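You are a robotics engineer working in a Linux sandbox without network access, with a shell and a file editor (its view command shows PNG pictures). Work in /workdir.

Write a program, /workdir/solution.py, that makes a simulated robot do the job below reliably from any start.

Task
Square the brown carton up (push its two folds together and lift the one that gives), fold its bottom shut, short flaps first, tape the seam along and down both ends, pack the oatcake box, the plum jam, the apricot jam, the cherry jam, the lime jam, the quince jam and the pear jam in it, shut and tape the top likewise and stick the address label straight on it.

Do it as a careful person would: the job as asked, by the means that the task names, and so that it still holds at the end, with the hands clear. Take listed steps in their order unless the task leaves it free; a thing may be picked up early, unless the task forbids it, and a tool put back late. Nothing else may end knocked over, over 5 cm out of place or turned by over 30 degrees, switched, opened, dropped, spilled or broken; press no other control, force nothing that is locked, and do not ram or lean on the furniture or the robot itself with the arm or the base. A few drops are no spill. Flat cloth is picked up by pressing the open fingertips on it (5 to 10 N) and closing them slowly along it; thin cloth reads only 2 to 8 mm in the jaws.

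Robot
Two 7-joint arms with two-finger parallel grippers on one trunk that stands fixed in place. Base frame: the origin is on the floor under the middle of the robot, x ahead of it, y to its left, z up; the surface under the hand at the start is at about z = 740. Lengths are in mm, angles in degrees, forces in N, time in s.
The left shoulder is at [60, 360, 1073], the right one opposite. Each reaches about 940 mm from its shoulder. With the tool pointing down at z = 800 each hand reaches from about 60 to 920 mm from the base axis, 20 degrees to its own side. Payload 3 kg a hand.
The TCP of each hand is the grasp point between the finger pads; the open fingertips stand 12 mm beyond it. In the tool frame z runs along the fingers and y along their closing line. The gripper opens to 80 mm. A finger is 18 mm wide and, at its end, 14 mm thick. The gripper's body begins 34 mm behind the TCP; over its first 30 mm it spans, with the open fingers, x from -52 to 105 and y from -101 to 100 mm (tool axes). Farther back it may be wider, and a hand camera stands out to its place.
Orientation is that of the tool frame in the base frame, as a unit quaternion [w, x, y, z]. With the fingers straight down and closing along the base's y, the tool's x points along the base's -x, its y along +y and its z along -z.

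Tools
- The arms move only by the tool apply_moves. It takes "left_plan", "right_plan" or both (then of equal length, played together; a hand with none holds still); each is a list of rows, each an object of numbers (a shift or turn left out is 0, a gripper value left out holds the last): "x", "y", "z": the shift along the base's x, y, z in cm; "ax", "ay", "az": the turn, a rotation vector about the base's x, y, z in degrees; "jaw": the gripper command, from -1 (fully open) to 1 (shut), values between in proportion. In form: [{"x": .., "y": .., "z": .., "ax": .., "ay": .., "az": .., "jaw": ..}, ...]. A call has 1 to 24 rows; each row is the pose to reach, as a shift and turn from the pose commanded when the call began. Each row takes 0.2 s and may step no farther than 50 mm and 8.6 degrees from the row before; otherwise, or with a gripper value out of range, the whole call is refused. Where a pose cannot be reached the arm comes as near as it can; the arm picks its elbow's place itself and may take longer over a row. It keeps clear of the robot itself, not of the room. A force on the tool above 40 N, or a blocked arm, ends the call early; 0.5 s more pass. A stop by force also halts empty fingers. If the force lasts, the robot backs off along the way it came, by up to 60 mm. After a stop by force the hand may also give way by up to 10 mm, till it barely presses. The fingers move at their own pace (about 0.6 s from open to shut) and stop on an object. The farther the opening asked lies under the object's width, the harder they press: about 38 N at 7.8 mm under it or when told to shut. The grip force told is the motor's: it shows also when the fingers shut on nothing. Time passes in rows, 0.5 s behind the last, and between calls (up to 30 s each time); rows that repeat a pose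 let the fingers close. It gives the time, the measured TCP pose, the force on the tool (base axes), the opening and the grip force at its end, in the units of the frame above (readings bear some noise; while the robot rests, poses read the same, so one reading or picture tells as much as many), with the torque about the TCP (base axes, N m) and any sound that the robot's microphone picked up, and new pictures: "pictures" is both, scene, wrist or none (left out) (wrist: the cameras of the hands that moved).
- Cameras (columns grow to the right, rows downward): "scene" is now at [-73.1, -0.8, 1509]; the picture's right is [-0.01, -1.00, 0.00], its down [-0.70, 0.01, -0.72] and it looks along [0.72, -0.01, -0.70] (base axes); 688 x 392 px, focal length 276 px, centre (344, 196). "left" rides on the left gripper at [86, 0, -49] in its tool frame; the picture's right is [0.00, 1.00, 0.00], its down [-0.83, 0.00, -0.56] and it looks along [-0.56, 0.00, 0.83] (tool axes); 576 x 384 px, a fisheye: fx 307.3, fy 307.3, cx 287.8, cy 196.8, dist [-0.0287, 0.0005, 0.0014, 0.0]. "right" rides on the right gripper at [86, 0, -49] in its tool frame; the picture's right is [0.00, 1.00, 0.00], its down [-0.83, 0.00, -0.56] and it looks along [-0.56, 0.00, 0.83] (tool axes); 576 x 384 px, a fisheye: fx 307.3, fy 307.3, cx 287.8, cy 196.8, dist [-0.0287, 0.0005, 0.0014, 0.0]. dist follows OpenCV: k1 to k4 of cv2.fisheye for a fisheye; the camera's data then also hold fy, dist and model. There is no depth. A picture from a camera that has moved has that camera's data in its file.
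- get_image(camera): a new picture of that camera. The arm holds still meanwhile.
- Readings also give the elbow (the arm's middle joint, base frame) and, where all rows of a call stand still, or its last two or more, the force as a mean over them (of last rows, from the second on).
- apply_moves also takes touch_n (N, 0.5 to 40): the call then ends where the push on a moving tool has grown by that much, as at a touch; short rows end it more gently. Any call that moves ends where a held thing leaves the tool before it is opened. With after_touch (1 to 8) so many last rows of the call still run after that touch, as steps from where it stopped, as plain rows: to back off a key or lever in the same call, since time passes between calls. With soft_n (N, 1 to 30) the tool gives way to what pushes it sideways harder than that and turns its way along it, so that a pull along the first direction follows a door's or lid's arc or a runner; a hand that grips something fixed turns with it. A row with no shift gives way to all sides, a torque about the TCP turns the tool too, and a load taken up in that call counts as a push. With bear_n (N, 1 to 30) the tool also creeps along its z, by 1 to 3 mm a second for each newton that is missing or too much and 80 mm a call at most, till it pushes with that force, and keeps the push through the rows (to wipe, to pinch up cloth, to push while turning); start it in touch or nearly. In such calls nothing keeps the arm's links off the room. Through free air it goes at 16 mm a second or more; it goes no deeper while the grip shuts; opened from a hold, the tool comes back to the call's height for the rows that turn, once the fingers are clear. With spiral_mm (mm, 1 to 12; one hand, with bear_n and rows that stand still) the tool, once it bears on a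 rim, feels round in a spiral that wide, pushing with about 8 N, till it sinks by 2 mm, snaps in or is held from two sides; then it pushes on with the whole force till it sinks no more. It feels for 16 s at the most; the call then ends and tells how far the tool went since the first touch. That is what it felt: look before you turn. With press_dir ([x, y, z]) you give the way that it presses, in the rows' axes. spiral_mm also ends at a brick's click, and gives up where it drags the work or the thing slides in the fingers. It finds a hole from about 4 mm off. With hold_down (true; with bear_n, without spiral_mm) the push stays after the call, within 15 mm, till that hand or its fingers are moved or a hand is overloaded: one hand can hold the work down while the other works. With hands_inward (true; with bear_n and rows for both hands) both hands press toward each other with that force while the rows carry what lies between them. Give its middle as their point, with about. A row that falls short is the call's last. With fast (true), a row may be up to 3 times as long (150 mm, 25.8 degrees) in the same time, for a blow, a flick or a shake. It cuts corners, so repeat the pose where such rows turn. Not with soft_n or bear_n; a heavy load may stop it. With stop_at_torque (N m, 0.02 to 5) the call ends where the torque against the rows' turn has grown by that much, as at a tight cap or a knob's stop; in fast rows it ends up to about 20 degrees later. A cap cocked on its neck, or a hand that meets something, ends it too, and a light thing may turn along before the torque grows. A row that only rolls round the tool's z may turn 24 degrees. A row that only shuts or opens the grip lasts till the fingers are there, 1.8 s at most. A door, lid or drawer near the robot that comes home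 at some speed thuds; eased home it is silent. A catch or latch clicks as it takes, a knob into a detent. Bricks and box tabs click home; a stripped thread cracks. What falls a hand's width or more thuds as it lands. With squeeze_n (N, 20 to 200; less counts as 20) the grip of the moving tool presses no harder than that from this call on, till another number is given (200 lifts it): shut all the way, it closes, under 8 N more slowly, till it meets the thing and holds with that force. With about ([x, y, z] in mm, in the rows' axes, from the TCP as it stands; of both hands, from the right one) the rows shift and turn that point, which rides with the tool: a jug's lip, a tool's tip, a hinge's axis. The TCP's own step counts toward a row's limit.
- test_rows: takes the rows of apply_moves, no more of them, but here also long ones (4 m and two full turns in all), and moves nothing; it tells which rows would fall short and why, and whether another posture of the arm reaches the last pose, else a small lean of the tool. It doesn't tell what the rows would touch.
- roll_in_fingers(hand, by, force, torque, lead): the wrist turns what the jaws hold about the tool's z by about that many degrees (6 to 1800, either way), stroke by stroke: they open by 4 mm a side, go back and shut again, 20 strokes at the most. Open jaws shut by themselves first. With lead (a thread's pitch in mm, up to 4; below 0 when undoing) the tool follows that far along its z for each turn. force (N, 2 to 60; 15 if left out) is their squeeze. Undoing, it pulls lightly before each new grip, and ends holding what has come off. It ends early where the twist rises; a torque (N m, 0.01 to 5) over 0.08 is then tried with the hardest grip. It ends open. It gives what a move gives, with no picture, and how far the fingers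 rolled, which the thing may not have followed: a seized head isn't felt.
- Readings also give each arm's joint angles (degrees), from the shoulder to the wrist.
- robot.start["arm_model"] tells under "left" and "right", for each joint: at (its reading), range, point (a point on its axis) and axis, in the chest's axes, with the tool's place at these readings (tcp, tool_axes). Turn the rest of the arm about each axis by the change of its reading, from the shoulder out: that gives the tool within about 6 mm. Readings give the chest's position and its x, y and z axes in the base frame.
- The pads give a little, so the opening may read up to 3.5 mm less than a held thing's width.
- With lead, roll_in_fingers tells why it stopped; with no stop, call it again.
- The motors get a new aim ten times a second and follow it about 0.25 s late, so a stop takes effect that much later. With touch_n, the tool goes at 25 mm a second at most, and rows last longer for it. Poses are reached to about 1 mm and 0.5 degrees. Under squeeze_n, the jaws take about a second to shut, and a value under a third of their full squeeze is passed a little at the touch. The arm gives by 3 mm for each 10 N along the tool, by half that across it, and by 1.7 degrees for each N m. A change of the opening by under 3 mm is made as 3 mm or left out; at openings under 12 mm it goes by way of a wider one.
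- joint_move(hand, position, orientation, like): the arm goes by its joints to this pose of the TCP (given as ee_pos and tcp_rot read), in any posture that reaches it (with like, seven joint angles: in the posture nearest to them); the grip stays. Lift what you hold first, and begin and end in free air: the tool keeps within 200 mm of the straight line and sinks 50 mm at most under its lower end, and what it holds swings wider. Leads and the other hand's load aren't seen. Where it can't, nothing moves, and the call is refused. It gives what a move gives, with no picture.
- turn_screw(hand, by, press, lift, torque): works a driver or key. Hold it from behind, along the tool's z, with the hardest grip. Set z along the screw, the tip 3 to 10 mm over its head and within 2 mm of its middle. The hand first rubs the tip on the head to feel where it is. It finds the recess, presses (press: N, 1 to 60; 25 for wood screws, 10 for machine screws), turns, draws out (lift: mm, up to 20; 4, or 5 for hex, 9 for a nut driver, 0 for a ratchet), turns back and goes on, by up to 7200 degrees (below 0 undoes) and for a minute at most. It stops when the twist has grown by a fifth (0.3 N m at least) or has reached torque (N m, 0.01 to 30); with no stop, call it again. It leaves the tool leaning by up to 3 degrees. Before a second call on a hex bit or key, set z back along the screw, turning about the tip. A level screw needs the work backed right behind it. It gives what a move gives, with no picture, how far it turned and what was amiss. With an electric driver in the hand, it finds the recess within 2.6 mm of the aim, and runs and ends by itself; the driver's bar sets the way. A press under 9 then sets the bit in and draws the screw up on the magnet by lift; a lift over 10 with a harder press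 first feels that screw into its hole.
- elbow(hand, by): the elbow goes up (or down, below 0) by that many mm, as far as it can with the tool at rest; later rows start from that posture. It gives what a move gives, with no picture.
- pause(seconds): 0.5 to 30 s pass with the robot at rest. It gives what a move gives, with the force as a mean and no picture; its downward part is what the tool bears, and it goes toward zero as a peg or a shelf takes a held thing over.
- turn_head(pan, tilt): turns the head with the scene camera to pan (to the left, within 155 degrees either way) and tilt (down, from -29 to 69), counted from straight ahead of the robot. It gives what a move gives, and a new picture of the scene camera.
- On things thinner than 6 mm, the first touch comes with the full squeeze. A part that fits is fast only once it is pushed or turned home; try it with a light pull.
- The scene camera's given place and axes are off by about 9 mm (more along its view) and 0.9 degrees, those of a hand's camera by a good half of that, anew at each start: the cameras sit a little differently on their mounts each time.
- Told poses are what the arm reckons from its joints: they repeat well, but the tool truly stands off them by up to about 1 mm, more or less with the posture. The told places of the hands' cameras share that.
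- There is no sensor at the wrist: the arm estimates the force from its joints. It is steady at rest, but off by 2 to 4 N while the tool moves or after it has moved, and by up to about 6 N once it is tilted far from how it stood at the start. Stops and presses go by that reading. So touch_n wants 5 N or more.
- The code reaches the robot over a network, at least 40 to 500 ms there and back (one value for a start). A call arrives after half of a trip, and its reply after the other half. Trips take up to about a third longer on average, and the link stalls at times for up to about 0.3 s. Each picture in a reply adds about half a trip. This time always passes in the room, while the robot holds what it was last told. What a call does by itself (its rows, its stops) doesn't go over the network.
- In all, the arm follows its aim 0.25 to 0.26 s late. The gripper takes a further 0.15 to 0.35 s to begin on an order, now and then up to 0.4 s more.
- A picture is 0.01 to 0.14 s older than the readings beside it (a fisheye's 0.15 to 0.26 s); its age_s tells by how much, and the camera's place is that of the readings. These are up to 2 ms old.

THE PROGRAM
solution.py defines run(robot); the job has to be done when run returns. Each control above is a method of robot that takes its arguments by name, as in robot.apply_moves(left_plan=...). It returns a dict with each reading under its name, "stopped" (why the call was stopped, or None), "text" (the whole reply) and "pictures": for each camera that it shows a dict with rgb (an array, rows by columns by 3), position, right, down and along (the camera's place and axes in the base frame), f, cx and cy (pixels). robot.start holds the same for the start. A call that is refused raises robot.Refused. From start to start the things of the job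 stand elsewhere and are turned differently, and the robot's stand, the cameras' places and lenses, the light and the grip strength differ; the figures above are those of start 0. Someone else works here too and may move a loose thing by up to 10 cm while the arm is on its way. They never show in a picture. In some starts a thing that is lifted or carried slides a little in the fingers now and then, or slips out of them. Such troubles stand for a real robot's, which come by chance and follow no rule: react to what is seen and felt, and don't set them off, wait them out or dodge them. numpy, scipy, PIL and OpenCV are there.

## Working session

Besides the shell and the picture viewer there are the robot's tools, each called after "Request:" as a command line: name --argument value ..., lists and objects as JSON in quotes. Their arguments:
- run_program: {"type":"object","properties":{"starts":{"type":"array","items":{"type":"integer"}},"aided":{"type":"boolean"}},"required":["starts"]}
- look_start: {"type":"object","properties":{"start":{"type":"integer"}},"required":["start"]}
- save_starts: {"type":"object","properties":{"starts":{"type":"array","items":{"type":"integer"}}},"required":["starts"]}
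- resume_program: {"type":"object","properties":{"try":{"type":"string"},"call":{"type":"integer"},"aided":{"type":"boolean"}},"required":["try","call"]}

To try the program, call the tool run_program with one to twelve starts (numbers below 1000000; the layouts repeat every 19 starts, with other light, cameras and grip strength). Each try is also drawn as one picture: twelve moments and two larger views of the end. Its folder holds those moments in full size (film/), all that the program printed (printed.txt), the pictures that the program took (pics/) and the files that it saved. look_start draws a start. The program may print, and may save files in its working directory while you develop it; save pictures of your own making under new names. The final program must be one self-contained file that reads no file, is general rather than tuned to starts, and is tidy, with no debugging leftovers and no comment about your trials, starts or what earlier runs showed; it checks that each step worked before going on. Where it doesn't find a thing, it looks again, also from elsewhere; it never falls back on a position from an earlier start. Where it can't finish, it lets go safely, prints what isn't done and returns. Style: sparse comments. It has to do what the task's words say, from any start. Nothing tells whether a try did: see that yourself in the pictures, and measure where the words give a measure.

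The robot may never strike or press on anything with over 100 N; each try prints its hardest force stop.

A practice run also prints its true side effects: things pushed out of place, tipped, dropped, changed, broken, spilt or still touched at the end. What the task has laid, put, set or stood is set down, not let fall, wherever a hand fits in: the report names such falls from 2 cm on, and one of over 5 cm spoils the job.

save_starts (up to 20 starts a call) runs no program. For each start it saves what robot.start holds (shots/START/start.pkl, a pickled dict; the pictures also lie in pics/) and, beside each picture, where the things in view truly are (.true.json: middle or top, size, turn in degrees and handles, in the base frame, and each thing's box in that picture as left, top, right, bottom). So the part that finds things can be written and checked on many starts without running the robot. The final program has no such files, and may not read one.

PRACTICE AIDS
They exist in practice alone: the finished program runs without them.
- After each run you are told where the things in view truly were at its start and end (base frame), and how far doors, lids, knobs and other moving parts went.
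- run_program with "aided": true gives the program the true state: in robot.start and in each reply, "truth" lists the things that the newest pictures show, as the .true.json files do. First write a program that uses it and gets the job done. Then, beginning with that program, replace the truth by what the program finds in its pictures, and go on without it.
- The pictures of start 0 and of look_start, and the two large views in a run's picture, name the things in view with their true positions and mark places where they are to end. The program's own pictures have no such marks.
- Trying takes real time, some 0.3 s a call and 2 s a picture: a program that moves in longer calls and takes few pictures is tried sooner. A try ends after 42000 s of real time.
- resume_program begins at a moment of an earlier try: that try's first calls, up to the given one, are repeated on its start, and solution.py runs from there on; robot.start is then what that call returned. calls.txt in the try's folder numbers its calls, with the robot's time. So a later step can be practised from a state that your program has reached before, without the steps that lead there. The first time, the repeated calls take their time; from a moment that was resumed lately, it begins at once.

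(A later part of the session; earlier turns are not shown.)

```bash
cd /workdir/src; cat p1_core.py p3_pilot.py
```

```text
"""Squares a flat carton, shuts and tapes its bottom, packs it, shuts and tapes its top, labels it."""
from collections import namedtuple
from contextlib import suppress
from copy import copy
from itertools import product

import cv2
import numpy as np
from scipy.optimize import least_squares, linear_sum_assignment
from scipy.spatial.transform import Rotation

LEFT, RIGHT = 'left', 'right'
SIDES = {LEFT: 1, RIGHT: -1}
TABLE = 740.0


class Trouble(Exception):
    """A step did not work."""


class Stopped(Trouble):
    """A move ended early."""


class Slipped(Trouble):
    """What a hand held has left it."""


def require(condition, complaint):
    if not condition:
        raise Trouble(complaint)


# ---------------------------------------------------------------- geometry

def vec(*values):
    return np.array(values, float)


def norm(v):
    return float(np.linalg.norm(v))


def unit(v):
    return np.asarray(v, float) / norm(v)


def cos(degrees):
    return np.cos(np.radians(degrees))


def sin(degrees):
    return np.sin(np.radians(degrees))


def bearing(v):
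    return float(np.degrees(np.arctan2(v[1], v[0])))


def wrap(angle, period=360, about=0):
    return (angle - about + period / 2) % period - period / 2 + about


def turn(rotvec):
    return Rotation.from_rotvec(np.radians(rotvec)).as_matrix()


def rotvec(R):
    return np.degrees(Rotation.from_matrix(R).as_rotvec())


def Rx(angle):
    return turn(vec(angle, 0, 0))


def Ry(angle):
    return turn(vec(0, angle, 0))


def Rz(angle):
    return turn(vec(0, 0, angle))


def tool(z, x):
    """The orientation with the fingers along z and the hand's camera on the side of x."""
    z = unit(z)
    x = unit(vec(*x) - z * (z @ x))
    return np.c_[x, np.cross(z, x), z]


DOWN = tool((0, 0, -1), (-1, 0, 0))
UP = vec(0, 0, 1)


class Frame:
    """A place and a turn on the table; heights stay those of the base frame."""

    def __init__(self, x, y, yaw):
        self.x, self.y, self.yaw = float(x), float(y), float(yaw)
        self.origin, self.R = vec(x, y, 0), Rz(yaw)

    def at(self, *p):
        return self.origin + self.R @ vec(*p)

    def points(self, P):
        return self.origin + P @ self.R.T

    def local(self, P):
        return (P - self.origin) @ self.R

    def pose(self, p, R, *more):
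        return (self.at(*p), self.R @ R, *more)

    def moved(self, x, y, yaw=0):
        return Frame(*self.at(x, y, 0)[:2], self.yaw + yaw)

    def distance(self, other):
        return norm(self.origin - other.origin)


BASE = Frame(0, 0, 0)


# ---------------------------------------------------------------- arms

class Arm:
    """Kinematics of one arm, for many postures at once."""

    def __init__(self, model, chest):
        self.zero = vec(*model['at'])
        self.low, self.high = np.array(model['range']).T
        self.points = np.array(model['point']) + chest
        self.axes = np.array([unit(a) for a in model['axis']])
        self.tcp = vec(*model['tcp']) + chest
        self.R = Rotation.from_matrix(np.array(model['tool_axes']).T).as_matrix()

    def forward(self, q):
        R, t = np.tile(np.eye(3), (len(q), 1, 1)), np.zeros((len(q), 3))
        points, axes = [], []
        for point, axis, angle in zip(self.points, self.axes, (q - self.zero).T):
            points.append(R @ point + t)
            axes.append(R @ axis)
            R = R @ turn(angle[:, None] * axis)
            t = points[-1] - R @ point
        return R @ self.tcp + t, R @ self.R, np.stack(points, 1), np.stack(axes, 1)

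    def follow(self, q, p, R, rounds=3):
        """Goes to the poses by the least joint motion, as the robot does. Gives joints and miss."""
        for i in range(rounds + 1):
            tcp, now, points, axes = self.forward(q)
            error = np.c_[p - tcp, np.radians(rotvec(R @ now.transpose(0, 2, 1))) * 300]
            if i == rounds:
                return q, np.linalg.norm(error, axis=1)
            Jt = np.radians(np.concatenate([np.cross(axes, tcp[:, None] - points), axes * 300], 2))
            for _ in range(2):
                step = (Jt @ np.linalg.solve(Jt.transpose(0, 2, 1) @ Jt + .05 * np.eye(6), error[..., None]))[..., 0]
                Jt = Jt * ~((q <= self.low) & (step < 0) | (q >= self.high) & (step > 0))[..., None]
            step *= np.minimum(1, 15 / (abs(step).max(1, keepdims=True) + 1e-9))
            q = np.clip(q + step, self.low, self.high)

    def slack(self, q):
        """Degrees to the nearest joint limit; a stretched elbow counts as one."""
        return np.minimum(np.minimum(q - self.low, self.high - q).min(1), q[:, 3] - 32)

    def links(self, q):
        """Balls round elbow and wrist: their middles and radii."""
        tcp, R, P, X = self.forward(q)
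        bend = P[:, 4] + 384 * X[:, 4] * np.sign(((P[:, 3] - P[:, 4]) * X[:, 4]).sum(1))[:, None]
        return (np.stack([P[:, 2], bend, P[:, 3] + 60 * X[:, 3], P[:, 3] - 60 * X[:, 3],
                          P[:, 4] + 65 * X[:, 5], P[:, 4] - 65 * X[:, 5], tcp - 240 * R[..., 2]], 1),
                vec(75, 75, 72, 72, 60, 60, 58))


YAW_MIDDLE = {LEFT: -53, RIGHT: 57}


def lean_and_yaw(hand, R):
    axis = np.cross(-UP, R[:, 2])
    lean = axis / max(norm(axis), 1e-9) * np.degrees(np.arctan2(norm(axis), -R[2, 2]))
    return vec(*lean[:2], wrap(bearing(-(turn(-lean) @ R)[:, 0]), about=YAW_MIDDLE[hand]))


def swing(hand, start, end):
    """Poses from start to end that turn the wrist the way its last joint can go."""
    a, b = lean_and_yaw(hand, start[1]), lean_and_yaw(hand, end[1])
    count = int(max(norm(end[0] - start[0]) / 44, norm(b - a) / 7)) + 1
    share = np.arange(1, count + 1)[:, None] / count
    v = a + (b - a) * share
    return list(zip(start[0] + (end[0] - start[0]) * share, turn(v * (1, 1, 0)) @ turn(v * UP) @ DOWN))


def subdivide(paths, step, degrees):
    """Cuts paths of waypoints (position, orientation[, opening]) into short rows that run together."""
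    rows, last = [], [path[0] for path in paths]
    for stops in list(zip(*paths))[1:]:
        goals = [(*w, *old[len(w):]) for w, old in zip(stops, last)]
        moves = [(w[0] - old[0], rotvec(w[1] @ old[1].T)) for w, old in zip(goals, last)]
        count = int(max(max(norm(d) / step, norm(r) / degrees) for d, r in moves)) + 1
        for share in np.arange(1, count + 1) / count:
            rows.append([(old[0] + d * share, turn(r * share) @ old[1], *w[2:])
                         for old, (d, r), w in zip(last, moves, goals)])
        last = goals
    return rows


class Bot:
    """Moves the hands through waypoints."""

    def __init__(self, robot):
        self.robot, self.state = robot, robot.start
        self.aim = {h: self.pose(h) for h in SIDES}
        self.opening = {h: self.width(h) for h in SIDES}

    def pose(self, hand):
        w, x, y, z = self.state[hand + '_tcp_rot']
        return vec(*self.state[hand + '_ee_pos']), Rotation.from_quat([x, y, z, w]).as_matrix()

    def joints(self, hand):
        return vec(*self.state[hand + '_joint angles'])

    def force(self, hand):
        return vec(*self.state[hand + '_contact_force'])

    def width(self, hand):
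        return self.state[hand + '_gripper_width']

    def squeeze(self, hand):
        return self.state[hand + '_finger_force']

    def play(self, paths, frame=BASE, step=40, degrees=7, rest=0, **options):
        """Plays a path for each hand, together, and rests some rows at the end."""
        count = max(map(len, paths.values()))
        rows = subdivide([[(*self.aim[h], self.opening[h])] + [frame.pose(*w) for w in (path + path[-1:] * count)[:count]]
                          for h, path in paths.items()], step, degrees)
        rows += rows[-1:] * rest
        for part in np.array_split(np.arange(len(rows)), -(-len(rows) // 24)):
            self.send(dict(zip(paths, zip(*(rows[i] for i in part)))), options)

    def send(self, rows, options):
        for h in rows:
            p0, R0 = self.aim[h]
            options = {**options, h + '_plan': [
                dict(zip(('x', 'y', 'z', 'ax', 'ay', 'az', 'jaw'),
                         map(float, (*(p - p0) / 10, *rotvec(R @ R0.T), np.clip(1 - w / 40, -1, 1)))))
                for p, R, w in rows[h]]}
        self.state = self.robot.apply_moves(**options)
        short = 'out of reach' in self.state['text']
        for h in rows:
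            self.aim[h] = self.pose(h) if self.state['stopped'] or short else rows[h][-1][:2]
            self.opening[h] = rows[h][-1][2]
        self.check_stop()
        if short and max(norm(self.pose(h)[0] - rows[h][-1][0]) for h in rows) > 8:
            raise Trouble('a pose is out of reach')

    def rest(self):
        """Lets the arms come to rest in free air. A stop leaves their aim unsure; now it is where they stand."""
        self.state = self.robot.pause(seconds=.5)
        self.aim = {h: self.pose(h) for h in SIDES}

    def check_stop(self):
        why = self.state['stopped']
        if why:
            raise Slipped('a thing slipped out of the fingers') if 'left the tool' in why else Stopped(why.split(';')[0])

    def shift(self, shifts, frame=BASE, **options):
        """Moves hands by one or more offsets from where they are aimed."""
        self.play({h: [(self.aim[h][0] + frame.R @ d, self.aim[h][1]) for d in np.atleast_2d(ds)]
                   for h, ds in shifts.items()}, **options)

    def grip(self, hand, opening, **options):
        self.play({hand: [(*self.aim[hand], opening)]}, rest=1, **options)
        return self.width(hand)

    def feel(self, hand, places, newtons=7):
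        """Goes slowly to one or more places, and tells whether a touch ended the move."""
        try:
            self.play({hand: [(p, self.aim[hand][1]) for p in np.atleast_2d(places)]}, step=5, touch_n=newtons)
        except Stopped:
            return True
        return False

    def press(self, hands, push, newtons, stiffness, reach):
        """Creeps along each hand's way till push() reads this force. Gives the distance gone."""
        gone = 0
        for _ in range(6):
            step = np.clip((newtons - push()) / stiffness, max(-4, -reach - gone), min(4, reach - gone))
            if abs(newtons - push()) < max(2, newtons / 7) or abs(step) < .2:
                break
            self.shift({h: way * step for h, way in hands.items()}, step=3, rest=2)
            gone += step
        return gone

    def reposture(self, hand, p, R, like):
        x, y, z, w = Rotation.from_matrix(R).as_quat()
        self.state = self.robot.joint_move(hand=hand, position=[float(v) for v in p], like=[float(v) for v in like],
                                           orientation=[float(v) for v in (w, x, y, z)])
        self.aim[hand] = self.pose(hand)
        self.check_stop()


# ---------------------------------------------------------------- routes

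BODY = np.array([(i * x, y, z) for x, half, z in ((20, 103, -35), (30, 96, -78), (24, 103, -112))
                 for i in (-1, 1) for y in np.linspace(-half, half, 7)]
                + [(x, y, z) for x, z in ((-52, -40), (45, -55), (73, -51), (101, -56), (108, -85), (-45, -160), (45, -160))
                   for y in (-24, 0, 24)] + [(-35, -72, -128), (-72, -35, -128), (-52, -52, -150)])
AMPLE = 20
EASY_POSTURE = vec(0, 0, 0, 125, 0, 60, 0)
Way = namedtuple('Way', 'margin plain top entry arc postures')


def hand_points(opening):
    fingers = [(x, side * (opening / 2 + t), z) for side in (-1, 1) for x in (-9, 9)
               for t, z in ((0, 12), (14, 12), (0, -12), (20, -12), (26, -30))]
    return np.r_[BODY, fingers]


def raised(waypoint, z):
    return (vec(*waypoint[0][:2], max(z, waypoint[0][2])), *waypoint[1:])


def densify(path):
    return [path[0]] + [row[0] for row in subdivide([path], 50, 10)]


class Pilot(Bot):
    """Finds ways through free air, and postures that keep the arms off the room."""

    def __init__(self, robot):
        super().__init__(robot)
        chest = vec(*robot.start['chest position'])
        self.arms = {h: Arm(robot.start['arm_model'][h], chest) for h in SIDES}
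        self.table, self.half_width = BASE, 600
        self.things = []
        self.load = {h: np.zeros((0, 3)) for h in SIDES}

    def gap(self, P, skip=None):
        """How far points are from the side walls and from all things but one."""
        return np.min([self.half_width + 15 - abs(self.table.local(P)[..., 1])]
                      + [thing.gap(P) for thing in self.things if thing is not skip], 0)

    def room(self, hand, p, R, opening=80, skip=None):
        """How far a hand and its load stay from walls and things at these poses."""
        P = p[..., None, :] + np.r_[hand_points(opening), self.load[hand]] @ R.swapaxes(-1, -2)
        return self.gap(P, skip).min(-1)

    def room_along(self, hand, path, **options):
        return self.room(hand, np.array([w[0] for w in path]), np.array([w[1] for w in path]), **options).min()

    def margin(self, hand, q):
        P, radii = self.arms[hand].links(q)
        gap = np.minimum(self.gap(P), P[..., 2] - TABLE) - radii
        trunk = np.hypot(P[..., 0], P[..., 1]).min(1) - 190
        return np.minimum(np.minimum(gap.min(1), trunk), 3 * self.arms[hand].slack(q))

    def trace(self, hand, q, path):
        """Follows a path from many postures at once. Gives the last postures and the least margins."""
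        least = np.inf
        for w in path:
            q, miss = self.arms[hand].follow(q, *w[:2])
            least = np.minimum(least, self.margin(hand, q) - 20 * np.maximum(miss - 1, 0))
        return q, least

    def postures(self, hand, p, R):
        arm = self.arms[hand]
        share = np.random.default_rng(0).uniform(.15, .85, (160, 7))
        q, miss = arm.follow(arm.low + (arm.high - arm.low) * share, p, R, rounds=25)
        return q[(miss < .5) & (self.margin(hand, q) > 0)]

    def apart(self, hand, p, R):
        """How far a hand and its load stay from the other arm at these poses."""
        other = LEFT if hand == RIGHT else RIGHT
        balls, radii = self.arms[other].links(self.joints(other)[None])
        tcp, axes = self.pose(other)
        balls, radii = np.r_[balls[0], tcp + BODY[::3] @ axes.T], np.r_[radii, [25] * len(BODY[::3])]
        P = p[..., None, :] + np.r_[BODY[::2], self.load[hand]] @ R.swapaxes(-1, -2)
        return (np.linalg.norm(P[..., None, :] - balls, axis=-1) - radii).min((-1, -2))

    def flight(self, hand, start, goal, spare):
        """Poses from over start to over goal, as low as they pass all things with room to spare."""
        def lowest(start, goal):
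            for z in min(start[0][2], goal[0][2]) + np.arange(0, 500, 20):
                poses = [raised(start, z)] + swing(hand, raised(start, z), raised(goal, z))
                P = np.array([p + np.r_[hand_points(80), self.load[hand]] @ R.T for p, R, *_ in poses])
                if min([P[..., 2].min() - JAR_TOP] + [thing.gap(P).min() for thing in self.things]) > spare:
                    break
            return poses[:-1] + [raised(goal, z)]

        return lowest(lowest(start, start)[0], lowest(goal, goal)[0])

    def plan(self, hand, path, like=None):
        """A way to a path's start, at some height over things."""
        ways = []
        for spare in 18, 70:
            ways.append(self.way_along(hand, self.flight(hand, self.aim[hand], path[0], spare), path, like))
            if ways[-1].margin > 12:
                break
        return max(ways, key=lambda way: way.margin)

    def way_along(self, hand, flight, path, like):
        """Goes straight if the arm can do the whole path after that,
        else along an arc or by the joints into a better posture. Plain is the margin without the joints' move."""
        top, entry = flight[0], flight[-1]
        onward = densify([entry] + path)
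        q, _ = self.trace(hand, self.joints(hand)[None], densify([self.aim[hand], top]))

        def judge(flight):
            there, margin = self.trace(hand, q, flight)
            after = self.trace(hand, there, onward)[1][0]
            return (min(margin[0], self.room_along(hand, flight) + 2), there,
                    after if like is None or norm(there - like) < 120 else min(after, 0))

        during, _, after = judge(flight)
        straight = Way(min(during, after), min(during, after), top, entry, [], [])
        Q = self.postures(hand, *entry[:2]) if straight.margin < AMPLE else []
        if not len(Q):
            return straight
        between = q + (Q - q) * np.linspace(0, 1, 15)[1:, None, None]
        margins = self.trace(hand, Q, onward)[1]
        for joints, middle in zip(between[:-1], sin(np.linspace(0, 180, 15)[1:])):
            p, R, _, _ = self.arms[hand].forward(joints)
            stray = middle * abs(Q - q)[:, :3].max(1) / 4
            margins = np.min([margins, self.margin(hand, joints) - stray, self.room(hand, p, R) - 5,
                              self.apart(hand, p, R), p[:, 2] - min(top[0][2], entry[0][2]) + 75], 0)
        merit = (np.minimum(margins, 2 * AMPLE) - .25 * np.maximum(abs(Q[:, [0, 2]]) - 70, 0).sum(1)
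                 - .08 * np.linalg.norm(Q - (q if like is None else like), axis=1))
        if like is not None:
            merit[np.linalg.norm(Q - like, axis=1) > 120] -= 100
        best = np.argsort(-merit)[:5]
        if margins[best[0]] < straight.margin + 3:
            return straight
        arc = densify([top] + list(zip(*self.arms[hand].forward(between[:, best[0]])[:2])))
        during, there, after = judge(arc)
        if during < 5 or norm(there - Q[best[0]]) > 120:
            return straight._replace(margin=margins[best[0]], postures=Q[best])
        return Way(margins[best[0]], after, top, entry, arc, Q[best] if after < min(AMPLE, margins[best[0]] - 5) else [])

    def travel(self, paths, frame=BASE, like=None, detour=False):
        """Brings each hand to the start of its path, in a posture that can do the rest."""
        paths = {h: [frame.pose(*w) for w in path] for h, path in paths.items()}
        ways = {}
        for h, path in paths.items():
            way = self.plan(h, path, like)
            if way.margin < 0 or not self.change_posture(h, way):
                if not detour:
                    self.draw_back(h)
                    way = self.plan(h, path, like)
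                require(way.margin > min(0, self.margin(h, self.joints(h)[None])[0]) - 5 and self.change_posture(h, way),
                        'no safe way for the arm')
            ways[h] = way
        self.glide({h: way.top for h, way in ways.items() if not way.arc and not len(way.postures)})
        flights = {h: [(*w, *way.entry[2:]) for w in swing(h, self.aim[h], way.entry)] + paths[h][:1] for h, way in ways.items()}
        self.play(flights, step=47, degrees=8)

    def draw_back(self, hand):
        """Takes a hand up into free air, and unwinds its arm."""
        self.travel({hand: [(vec(560, SIDES[hand] * 300, 1080), DOWN)]}, detour=True)
        if norm(self.joints(hand) - EASY_POSTURE) > 90:
            with suppress(self.robot.Refused):
                self.reposture(hand, *self.aim[hand], EASY_POSTURE)

    def glide(self, goals):
        if any(norm(w[0] - self.aim[h][0]) > 3 for h, w in goals.items()):
            self.play({h: [w] for h, w in goals.items()})

    def change_posture(self, hand, way):
        """A move by the joints may sink, so after an arc the hand first rises."""
        goal = raised(way.entry, min(way.entry[0][2] + 80, 1100)) if way.arc else way.entry
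        if way.arc or len(way.postures):
            self.play({hand: way.arc + [goal] * bool(len(way.postures)) if way.arc else [way.top]})
        for like in way.postures:
            try:
                with suppress(self.robot.Refused):
                    self.reposture(hand, *goal[:2], like)
                    return True
            except Stopped:
                return False
        return not len(way.postures) or way.plain > 3

    def mind_elbow(self, hand, path, frame):
        """Raises the elbow if it would swing into the room along a path."""
        if self.trace(hand, self.joints(hand)[None], densify([self.aim[hand]] + [frame.pose(*w) for w in path]))[1][0] < AMPLE:
            self.state = self.robot.elbow(hand=hand, by=80)
```

```bash
cd /workdir/src; cat p4_moves.py p5_carton.py
```

```text
# ---------------------------------------------------------------- manoeuvres, in the carton's frame
# Its seam runs along y. A manoeuvre gives one hand's legs, each a list of waypoints.

LONG, SHORT, FLAP = 87, 122, 85              # hinges from the middle; a flap's length
RIM, HIGH_RIM = TABLE + 99, TABLE + 183      # the short flaps' hinges: top up, bottom up
LONG_RIM, LID = 4, 6                         # the long flaps' hinges and their top, over that


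def lengthwise(side, lean):
    return Rx(-side * lean) @ DOWN


def crosswise(side, lean):
    return Rx(-side * lean) @ Rz(-side * 90) @ DOWN


def level(side, roll, dip):
    return Ry(-roll) @ tool((0, -side * cos(dip), -sin(dip)), (0, 0, 1))


def by_point(place, R, point, *opening):
    """The waypoint that brings a point of the tool to a place."""
    return (vec(*place) - R @ point, R, *opening)


def offset(waypoint, *shift):
    return (waypoint[0] + shift, *waypoint[1:])


def on_flap(hinge, way, angle, reach, R, opening, finger=0):
    """A fingertip behind a flap that has folded by an angle toward a way."""
    along, behind = way * sin(angle) + UP * cos(angle), UP * sin(angle) - way * cos(angle)
    lead = np.clip(-8 * behind @ R, -1, 1)
    point = vec(9 * lead[0], finger * (opening / 2 + 7) + 7 * lead[1], 12)
    return by_point(hinge + along * reach + 2 * behind, R, point, opening)


def opening_legs(side, first, slide, sunk=10):
    """Pushes the two folds together and lifts the right one, from the angle at which the walls stand.
    On the way the hands slide the carton by (x, y, yaw)."""
    def left(angle, push):
        lean = np.interp(angle, (16, 30, 50, 80), (-8, 10, 10, 33))
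        depth = np.interp(lean, (-8, 10), (6, 0))
        y = 205 - 110 * (1 - cos(angle)) + 3 * sin(angle) - push
        return by_point((0, y, TABLE + 1 + 18 * sin(max(lean, 10)) + depth * .8), crosswise(1, lean), (-9, 0, 12 - depth), 48)

    def right(angle, push):
        lean = np.interp(angle, (40, 88), (0, -40))
        depth = np.interp(angle, (0, 40, 50, 88), (7, 4, 8, 10))
        y = -35 - 110 * (1 - cos(angle)) - 170 * cos(angle) - 4 * sin(angle) + push
        z = TABLE + np.interp(angle, (0, 5, 40, 50), (11, 5, -1, 3)) + 170 * sin(angle)
        return by_point((0, y, z), crosswise(-1, lean), (-9.5, 0, 12 - depth), 48)

    def at(angle, push=None):
        push = np.interp(angle, (8, 16, 40, 50), (14, 9, 5, 2)) if push is None else push
        return offset((left if side > 0 else right)(angle, push), 0, 25 * (1 - cos(first)), 0)

    def slid(waypoints, share=1):
        return [Frame(*vec(*slide) * share).pose(*w) for w in waypoints]

    def beyond(angle, y, z):
        return offset(top[-1], 0, 170 * (cos(102) - cos(angle)) + y, 170 * (sin(angle) - sin(102)) + z)

    beside = at(first, -14)
    top = [offset(at(88), 0, y * (side < 0), z * (side < 0)) for y, z in ((12, 0), (26, -2))]
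    lift = [slid([at(a)], ramp(a, 30, 88))[0] for a in (5, 8, 12, 16, 22, 30, 40, 50, 60, 70, 80, 88) if a > first]
    if side > 0:
        clear = [offset(top[-1], 0, y, z) for y, z in ((45, 4), (90, 60), (90, 150))]
        rest = clear, clear[-1:], clear[-1:], clear[-1:]
    else:
        rest = (top[-1:], [beyond(a, 0, -sunk - 8 * ramp(a, 102, 120)) for a in range(105, 121, 5)],
                [beyond(a, 0, -sunk - 8) for a in range(125, 141, 5)],
                [beyond(a, -14, 4) for a in range(130, 94, -5)] + [beyond(95, -74, 64)])
    return ([offset(beside, 0, 0, 110), offset(beside, 0, 0, 50)], [offset(beside, 0, 0, 20), beside, at(first)],
            lift + slid(top), *map(slid, rest))


def clasp(side, frame, z, roll, dip, half=115):
    """A hand's fingertips on the carton's end wall."""
    edge = 9 * np.sign(dip)
    return frame.pose(*by_point(vec(0, side * half, z) + Ry(-roll) @ vec(0, 0, edge), level(side, roll, dip), (edge, 0, 12), 72))


def tumbling_legs(side, start, goal, low, high, rolls, dips, carry):
    """Clasps the carton by its ends, turns it about its length and sets it down at the goal."""
    def at(share, z, half=115):
        frame = Frame(*(start.origin + (goal.origin - start.origin) * share)[:2], start.yaw + (goal.yaw - start.yaw) * share)
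        return clasp(side, frame, z, np.interp(share, (0, 1), rolls), np.interp(share, np.linspace(0, 1, len(dips)), dips), half)

    return ([at(0, low + 150, 155), at(0, low + 80, 152)], [at(0, low + 20, 150), at(0, low, 140)],
            [at(0, low, 128), at(0, low, 118)],
            [at(share, carry) for share in np.linspace(0, 1, 13)] + [at(1, high + 8)], [at(1, high), at(1, high, 132)],
            [at(1, high + 20, 150), at(1, high + 150, 158)])


def crease_short_legs(side, rim, first):
    """Folds a short flap in and past level, from the angle at which it stands."""
    R, hinge, way = lengthwise(side, 12), vec(10, side * SHORT, rim), vec(0, -side, 0)
    fold = [on_flap(hinge, way, a, np.interp(a, (0, 45, 90, 135), (58, 52, 36, 28)), R, 80, -side) for a in range(0, 106, 7)]
    lead = [offset(fold[0], 0, side * (FLAP * sin(-a) + min(5, -a / 4)), FLAP * (cos(a) - 1)) for a in np.arange(first, 0, 8)]
    start = (lead + fold)[0]
    return ([offset(start, 0, side * 30, 130), offset(start, 0, side * 15, 0)], lead + fold,
            fold[-2:-9:-2] + [offset(fold[-8], 0, side * 40, 110)])


def tuck_legs(side, rim):
    """One finger keeps a short flap down while the other draws a long flap over it."""
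    end = -side

    def at(y, z, roll, opening):
        R = level(side, end * roll, 20)
        point = (-9, -end * np.sign(R[0, 1]) * (opening / 2 + 14), 12)
        return by_point((end * 29, side * y, rim + z), R, point, opening)

    def astride(angle):
        reach, roll = 58 - .22 * angle, angle
        for _ in range(4):
            out = 2 + 11.5 * abs(sin(angle - roll))
            d = vec(LONG - 29 - reach * sin(angle) + out * cos(angle), 8 + reach * cos(angle) + out * sin(angle))
            span = np.sqrt(d @ d - 11.5 ** 2)
            roll = bearing(d) - bearing((span, 11.5))
        return at(95, -9, roll, span - 14)

    pinch = [at(95, -9, roll, 80) for roll in (18, 22, 26, 30, 34)]
    for angle in (0, 5, 10, 15, 20, 25, 30, 35, 40, 46, 52, 58, 64, 70, 76):
        pinch += [(*pinch[-1][:2], astride(angle)[2]), astride(angle)]
    ease = [offset(w, 0, 0, 1.5 * i) for i, w in enumerate(pinch[-6:-19:-2], 1)]
    return ([at(165, 170, 15, 80), at(160, 32, 15, 80)],
            [at(140, 32, 15, 80), at(97, 30, 15, 80), at(96, 0, 15, 80), at(95, -9, 15, 80)], pinch, ease,
            [offset(ease[-1], 0, 0, 17), offset(ease[-1], 0, side * 45, 22)], [offset(ease[-1], 0, side * 70, 120)])


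def crease_long_legs(side, rim):
    end = -side
    R, hinge = crosswise(side, 28), vec(end * LONG, side * 6, rim + LONG_RIM)
    fold = [on_flap(hinge, vec(-end, 0, 0), a, 62, R, 50, -end * np.sign(R[0, 1])) for a in range(5, 91, 5)]
    return ([offset(fold[0], 0, side * 90, 80), offset(fold[0], end * 4, side * 20, 45), offset(fold[0], end * 4, 0, 0)],
            fold, [offset(fold[-1], end * 8, 0, 22), offset(fold[-1], end * 28, 0, 50)],
            [offset(fold[-1], end * 30, side * 20, 80), offset(fold[-1], end * 30, side * 150, 130)])


def hold_legs(side, rim):
    """Both fingers of one hand press the long flaps shut. Then it lets the tape gun pass,
    and steadies the carton on the taped end."""
    top = rim + LID

    def at(angle):
        x, z = LONG - 67 * sin(angle) + 2 * cos(angle), 67 * cos(angle) + 2 * sin(angle)
        return by_point((0, side * 70, rim + LONG_RIM + z), crosswise(side, 28), (9, 0, 12), min(80, 2 * x))

    shut, R = [at(a) for a in range(45, 91, 5)], crosswise(side, 2)
    stay, over = by_point((0, -side * 45, top), R, (9, 0, 12)), (vec(-35, side * 45, top + 290), R)
    aside = (vec(-45, side * 410, top + 300), R)
    return ([offset(shut[0], 0, 0, 60), offset(shut[0], 0, 0, 8)], shut + [offset(shut[-1], 0, 0, -d) for d in (2, 4)],
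            [offset(shut[-1], 0, 0, 8)],
            [(*offset(shut[-1], 0, side * 30, 48)[:2], 80), (vec(-15, side * 270, top + 150), crosswise(side, 20)), aside],
            [over, offset(stay, -20, side * 15, 175)], [offset(stay, 0, 0, 20)], [offset(stay, 0, 0, -4)],
            [offset(stay, -10, side * 8, 120), over], [offset(aside, 0, side * 30, 20)])


def spread_short_legs(side):
    R, hinge = crosswise(side, 8), vec(0, side * SHORT, RIM + 2)
    fold = [on_flap(hinge, vec(0, side, 0), a, np.interp(a, (0, 30, 90), (68, 66, 62)), R, 60) for a in np.linspace(0, 115, 18)]
    return ([offset(fold[0], 0, -side * 12, 110), offset(fold[0], 0, -side * 12, 0)], fold,
            fold[15:6:-2] + [offset(fold[7], 0, 0, 90)])


def spread_long_legs(side):
    R, hinge = Ry(-10 * (side > 0)) @ crosswise(side, 28), vec(side * LONG, side * 14, RIM + 6)
    fold = [on_flap(hinge, vec(side, 0, 0), a, 68, R, 30, side * np.sign(R[0, 1])) for a in range(0, 46, 5)]
    return ([offset(fold[0], -side * 10, side * 120, 110), offset(fold[0], -side * 10, side * 30, 80),
             offset(fold[0], -side * 10, 0, 0)], fold,
            fold[6::-3] + [offset(fold[0], 0, side * 30, 80), offset(fold[0], 0, side * 160, 130)])


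LABEL_HOLD = tool((1, 0, -1), (0, 1, 0))


def peeling_legs():
    """In the label's frame: scoops up its free end and, once the fingers have shut, peels it off its stand."""
    legs = [(-95, 90), (-85, 30)], [(-85, 8), (-55, 6), (-46, 12), (-40, 20)], [(-50, 30)], [(-80, 150)]
    return [[(vec(x, 0, LABEL_TOP + z), LABEL_HOLD) for x, z in leg] for leg in legs]


def labelling_legs(side):
    """Sets the hanging label's edge on the far flap, lays it down and draws the opened fingers off."""
    legs = [(3, 150), (3, 110)], [(3, 92), (10, 80), (26, 55), (37, 34), (39, 28)], [(48, 24), (76, 24)], [(102, 90)]
    return [[(vec(44, y, RIM + LID + z), Rz(-90) @ LABEL_HOLD, opening) for y, z in leg]
            for leg, opening in zip(legs, (0, 0, 12, 12))]


def pinning_legs(side):
    """Holds the label down while the other hand comes off its glue."""
    legs = [(170, 130)], [(34, 14)], [(34, -5)], [(34, 14), (170, 130)]
    return [[by_point((44, side * y, RIM + LID + z), crosswise(side, 28), (9, 0, 12), 30) for y, z in leg] for leg in legs]


ROLLER = vec(183, -31, 0)
GUN_UPRIGHT = tool((1, 0, 0), (0, 0, 1)) @ DOWN.T
GUN_HOLD = Ry(7) @ DOWN
GUN_HANGS = vec(570, -20, 1220), GUN_UPRIGHT @ GUN_HOLD


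def trimming_legs(side):
    """The tape gun sags in the fingers as it is lifted. The other hand pushes its head back till it hangs plumb."""
    legs = [(140, 190), (140, 30)], [(40, 30)], [(64, 30), (64, 220)]
    return [[(GUN_HANGS[0] + (x, side * y, -135), level(side, 0, 12), 0) for x, y in leg] for leg in legs]


def taping_legs(side, top, first, short=0):
    """Rolls tape up the right wall, along the seam and down the left wall, and cuts it.
    The gun leans along each push, since the fingers bear little twist. A far lean is for a weak grip,
    which gives way, so the roller then keeps moving into the wall."""
    def at(y, z, lean):
        G = Rx(lean) @ GUN_UPRIGHT
        return vec(0, y, top + z) + G @ (vec(short, 0, 0) - ROLLER), G @ GUN_HOLD

    give = ramp(first, 36, 50)
    low, last = 6 * give - 55, -66 - 9 * give
    legs = ([(-165, 100, 8), (-165, 70, 18)], [(-165, low, first)], [(-142, low, first), (-130 - 2 * give, low, first)],
            [(3 * give - 130, -30, first), (5 * give - 130, -6, first), (-134, 4, 20), (-134, 11, 14),
             (-128, 15, 8), (-114, 15, 8), (-108, 12, 8)],
            [(-22, 12, 8)], [(30, 12.3, -20), (116, 12.3, -35), (118, 11.5, -66)],
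            [(y, z, last) for y, z in ((124, 11), (129, 11), (136, 9), (141, 3), (142, -8), (137, -11), (131, -17))],
            [(129, -24, last), (129 - 4 * give, -57, last)],
            [(130, -57, -36), (170, -57, -45)], [(170, 100, -30), (-120, 120, -10)])
    return [[at(*w) for w in leg] for leg in legs]


# ---------------------------------------------------------------- seeing the carton

def lying(angles):
    """The panels of the carton on its side, its end walls at an angle to the table."""
    dy, dz = 170 * cos(angles[0]), 170 * sin(angles[0])
    ring = [(120 + dy / 2, 0), (dy / 2 - 120, 0), (-120 - dy / 2, dz + 6), (120 - dy / 2, dz + 6)]
    ring = [(y + 3 * np.sign(y), z + TABLE) for y, z in ring]
    return np.array([[(-134, *a), (134, *a), (134, *b), (-134, *b)] for a, b in zip(ring, np.roll(ring, 1, 0))])


def upright(rim):
    """The panels of the standing carton, by the angles of its left, right, far and near flap."""
    def panels(angles):
        found = [[(-LONG, -SHORT, TABLE + 8), (LONG, -SHORT, TABLE + 8), (LONG, SHORT, TABLE + 8), (-LONG, SHORT, TABLE + 8)]]
        for out, half, width, z, angle in zip(np.array([(0, 1, 0), (0, -1, 0), (1, 0, 0), (-1, 0, 0)]),
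                                              (SHORT, SHORT, LONG, LONG), (LONG, LONG, SHORT, SHORT),
                                              (rim, rim, rim + LONG_RIM, rim + LONG_RIM), angles):
            across, hinge = np.cross(UP, out), out * half + UP * z
            foot, wall = out * (half + 2) + UP * TABLE, across * (width + 2)
            tip, flap = hinge + FLAP * (UP * cos(angle) - out * sin(angle)), across * (width - 3)
            found += [[foot - wall, foot + wall, hinge + 2 * out + wall, hinge + 2 * out - wall],
                      [hinge - flap, hinge + flap, tip + flap, tip - flap]]
        return np.array(found)
    return panels


TOP_UP, BOTTOM_UP = upright(RIM), upright(HIGH_RIM)


def bounds(panels):
    return [(0, 0, *abs(part[..., :2]).max((0, 1)), 0, part[..., 2].max()) for part in np.array_split(panels, 2)]


class Likeness:
    """Scores how well panels cover what is brown in a picture, and how well their borders lie on its edges."""

    def __init__(self, view, around, cell, spare, blur, edges):
        pixels = view.project(around)
        low = np.maximum(pixels.min(0) - spare, 0)
        high = np.maximum(low + 30, np.minimum(pixels.max(0) + spare, view.clear.shape[::-1]))
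        grid = np.dstack(np.meshgrid(np.arange(low[0], high[0], cell), np.arange(low[1], high[1], cell)))
        self.shape, self.eye = grid.shape[:2], view.position
        self.rays = np.float32(view.rays(grid).reshape(-1, 3).T)
        clear = sample(view.clear, grid)
        brown, light = (sample(cv2.GaussianBlur(f, (0, 0), blur), grid) for f in (view.field('brown'), view.colours[..., 2]))
        self.cover = (2 * brown - 1) * clear * ramp(light, -2.2, -1.4)
        changes = [abs(np.diff(light, axis=axis)) / .25 + abs(np.diff(brown, axis=axis)) / .5 for axis in (0, 1)]
        self.borders = [(np.tanh(c) - .3) * np.delete(clear, 0, axis) for axis, c in enumerate(changes) if edges]

    def labels(self, panels):
        """The number of the nearest panel in each direction, 0 for none."""
        corner = panels[:, 0]
        inverse = np.linalg.inv(np.stack([panels[:, 1] - corner, panels[:, 3] - corner, corner - self.eye], 2))
        labels, nearest = np.zeros(self.rays.shape[1], np.uint8), np.zeros(self.rays.shape[1], np.float32)
        for k, (a, b, nearness) in enumerate(np.float32(inverse) @ self.rays, 1):
            hit = (np.minimum(a, b) > 0) & (np.maximum(np.maximum(a, b), nearest) < nearness)
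            labels[hit], nearest[hit] = k, nearness[hit]
        return labels.reshape(self.shape)

    def score(self, panels):
        labels = self.labels(panels)
        return self.cover[labels > 0].sum() + sum(b[np.diff(labels, axis=axis) > 0].sum() for axis, b in enumerate(self.borders))

    def match(self, panels):
        """From -1 to 1: how brown the panels are, less how brown the band round them is."""
        inside = np.uint8(self.labels(panels) > 0)
        band = cv2.dilate(inside, np.ones((17, 17))) - inside
        return (self.cover[inside > 0].sum() / (inside.sum() + 1) - self.cover[band > 0].sum() / (band.sum() + 1)) / 2


def fit_carton(views, frame, shape, angles, choices=()):
    """The carton's frame and the angles of its shape, each out of some choices, and how well that matches."""
    def panels(x):
        return frame.moved(*x[:3]).points(shape(x[3:]))

    def best(options):
        return max(options, key=lambda x: sum(scorer.score(panels(x)) for scorer in scorers))

    def climb(x, steps):
        for _ in range(12):
            before = x
            for step in steps:
                x = best([x, x + step, x - step])
            if x is before:
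                break
        return x

    x = vec(0, 0, 0, *angles)
    steps = np.diag(vec(1, 1, .4, *[1.5] * len(angles)))[:None if len(choices) else 3]
    for size in 12, 4, 1.5:
        scorers = [Likeness(view, panels(x).reshape(-1, 3), 3, 70, 1, True) for view in views]
        for i in range(3, len(steps)):
            x = best([x] + [np.r_[x[:i], a, x[i + 1:]] for a in choices])
        x = climb(x, size * steps)
    scorers = [Likeness(view, panels(x).reshape(-1, 3), 1.5, 18, 4, False) for view in views]
    for size in 1.2, .4:
        x = climb(x, size * steps[:3])
    return frame.moved(*x[:3]), list(x[3:]), min(scorer.match(panels(x)) for scorer in scorers)


def lies_flat_at(views, frame):
    """Whether there is card under all four corners."""
    return all(sample(view.field('brown'), view.project(frame.points(np.array([[(x, y, TABLE + 6) for x in (-122, 122)]])))).min() > .5
               for view, y in zip(views, (192, -192)))


def tape_gaps(views, frame, top):
    """How many of some spots along the seam and down both ends are no more orange than the card beside them."""
    gaps = 0
    for view, side in zip(views, (1, -1)):
        spots = [(side * y, top) for y in (10, 40, 70, 100)] + [(side * (SHORT + 2), top - z) for z in (20, 32)]
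        P = frame.points(np.array([[(x, y, z) for x in (-10, 0, 10, -50, -42, 42, 50)] for y, z in spots]))
        blueness = sample(view.colours[..., 1], view.project(P))
        gaps += int((np.median(blueness[:, 3:], 1) - np.median(blueness[:, :3], 1) < .1).sum())
    return gaps
```

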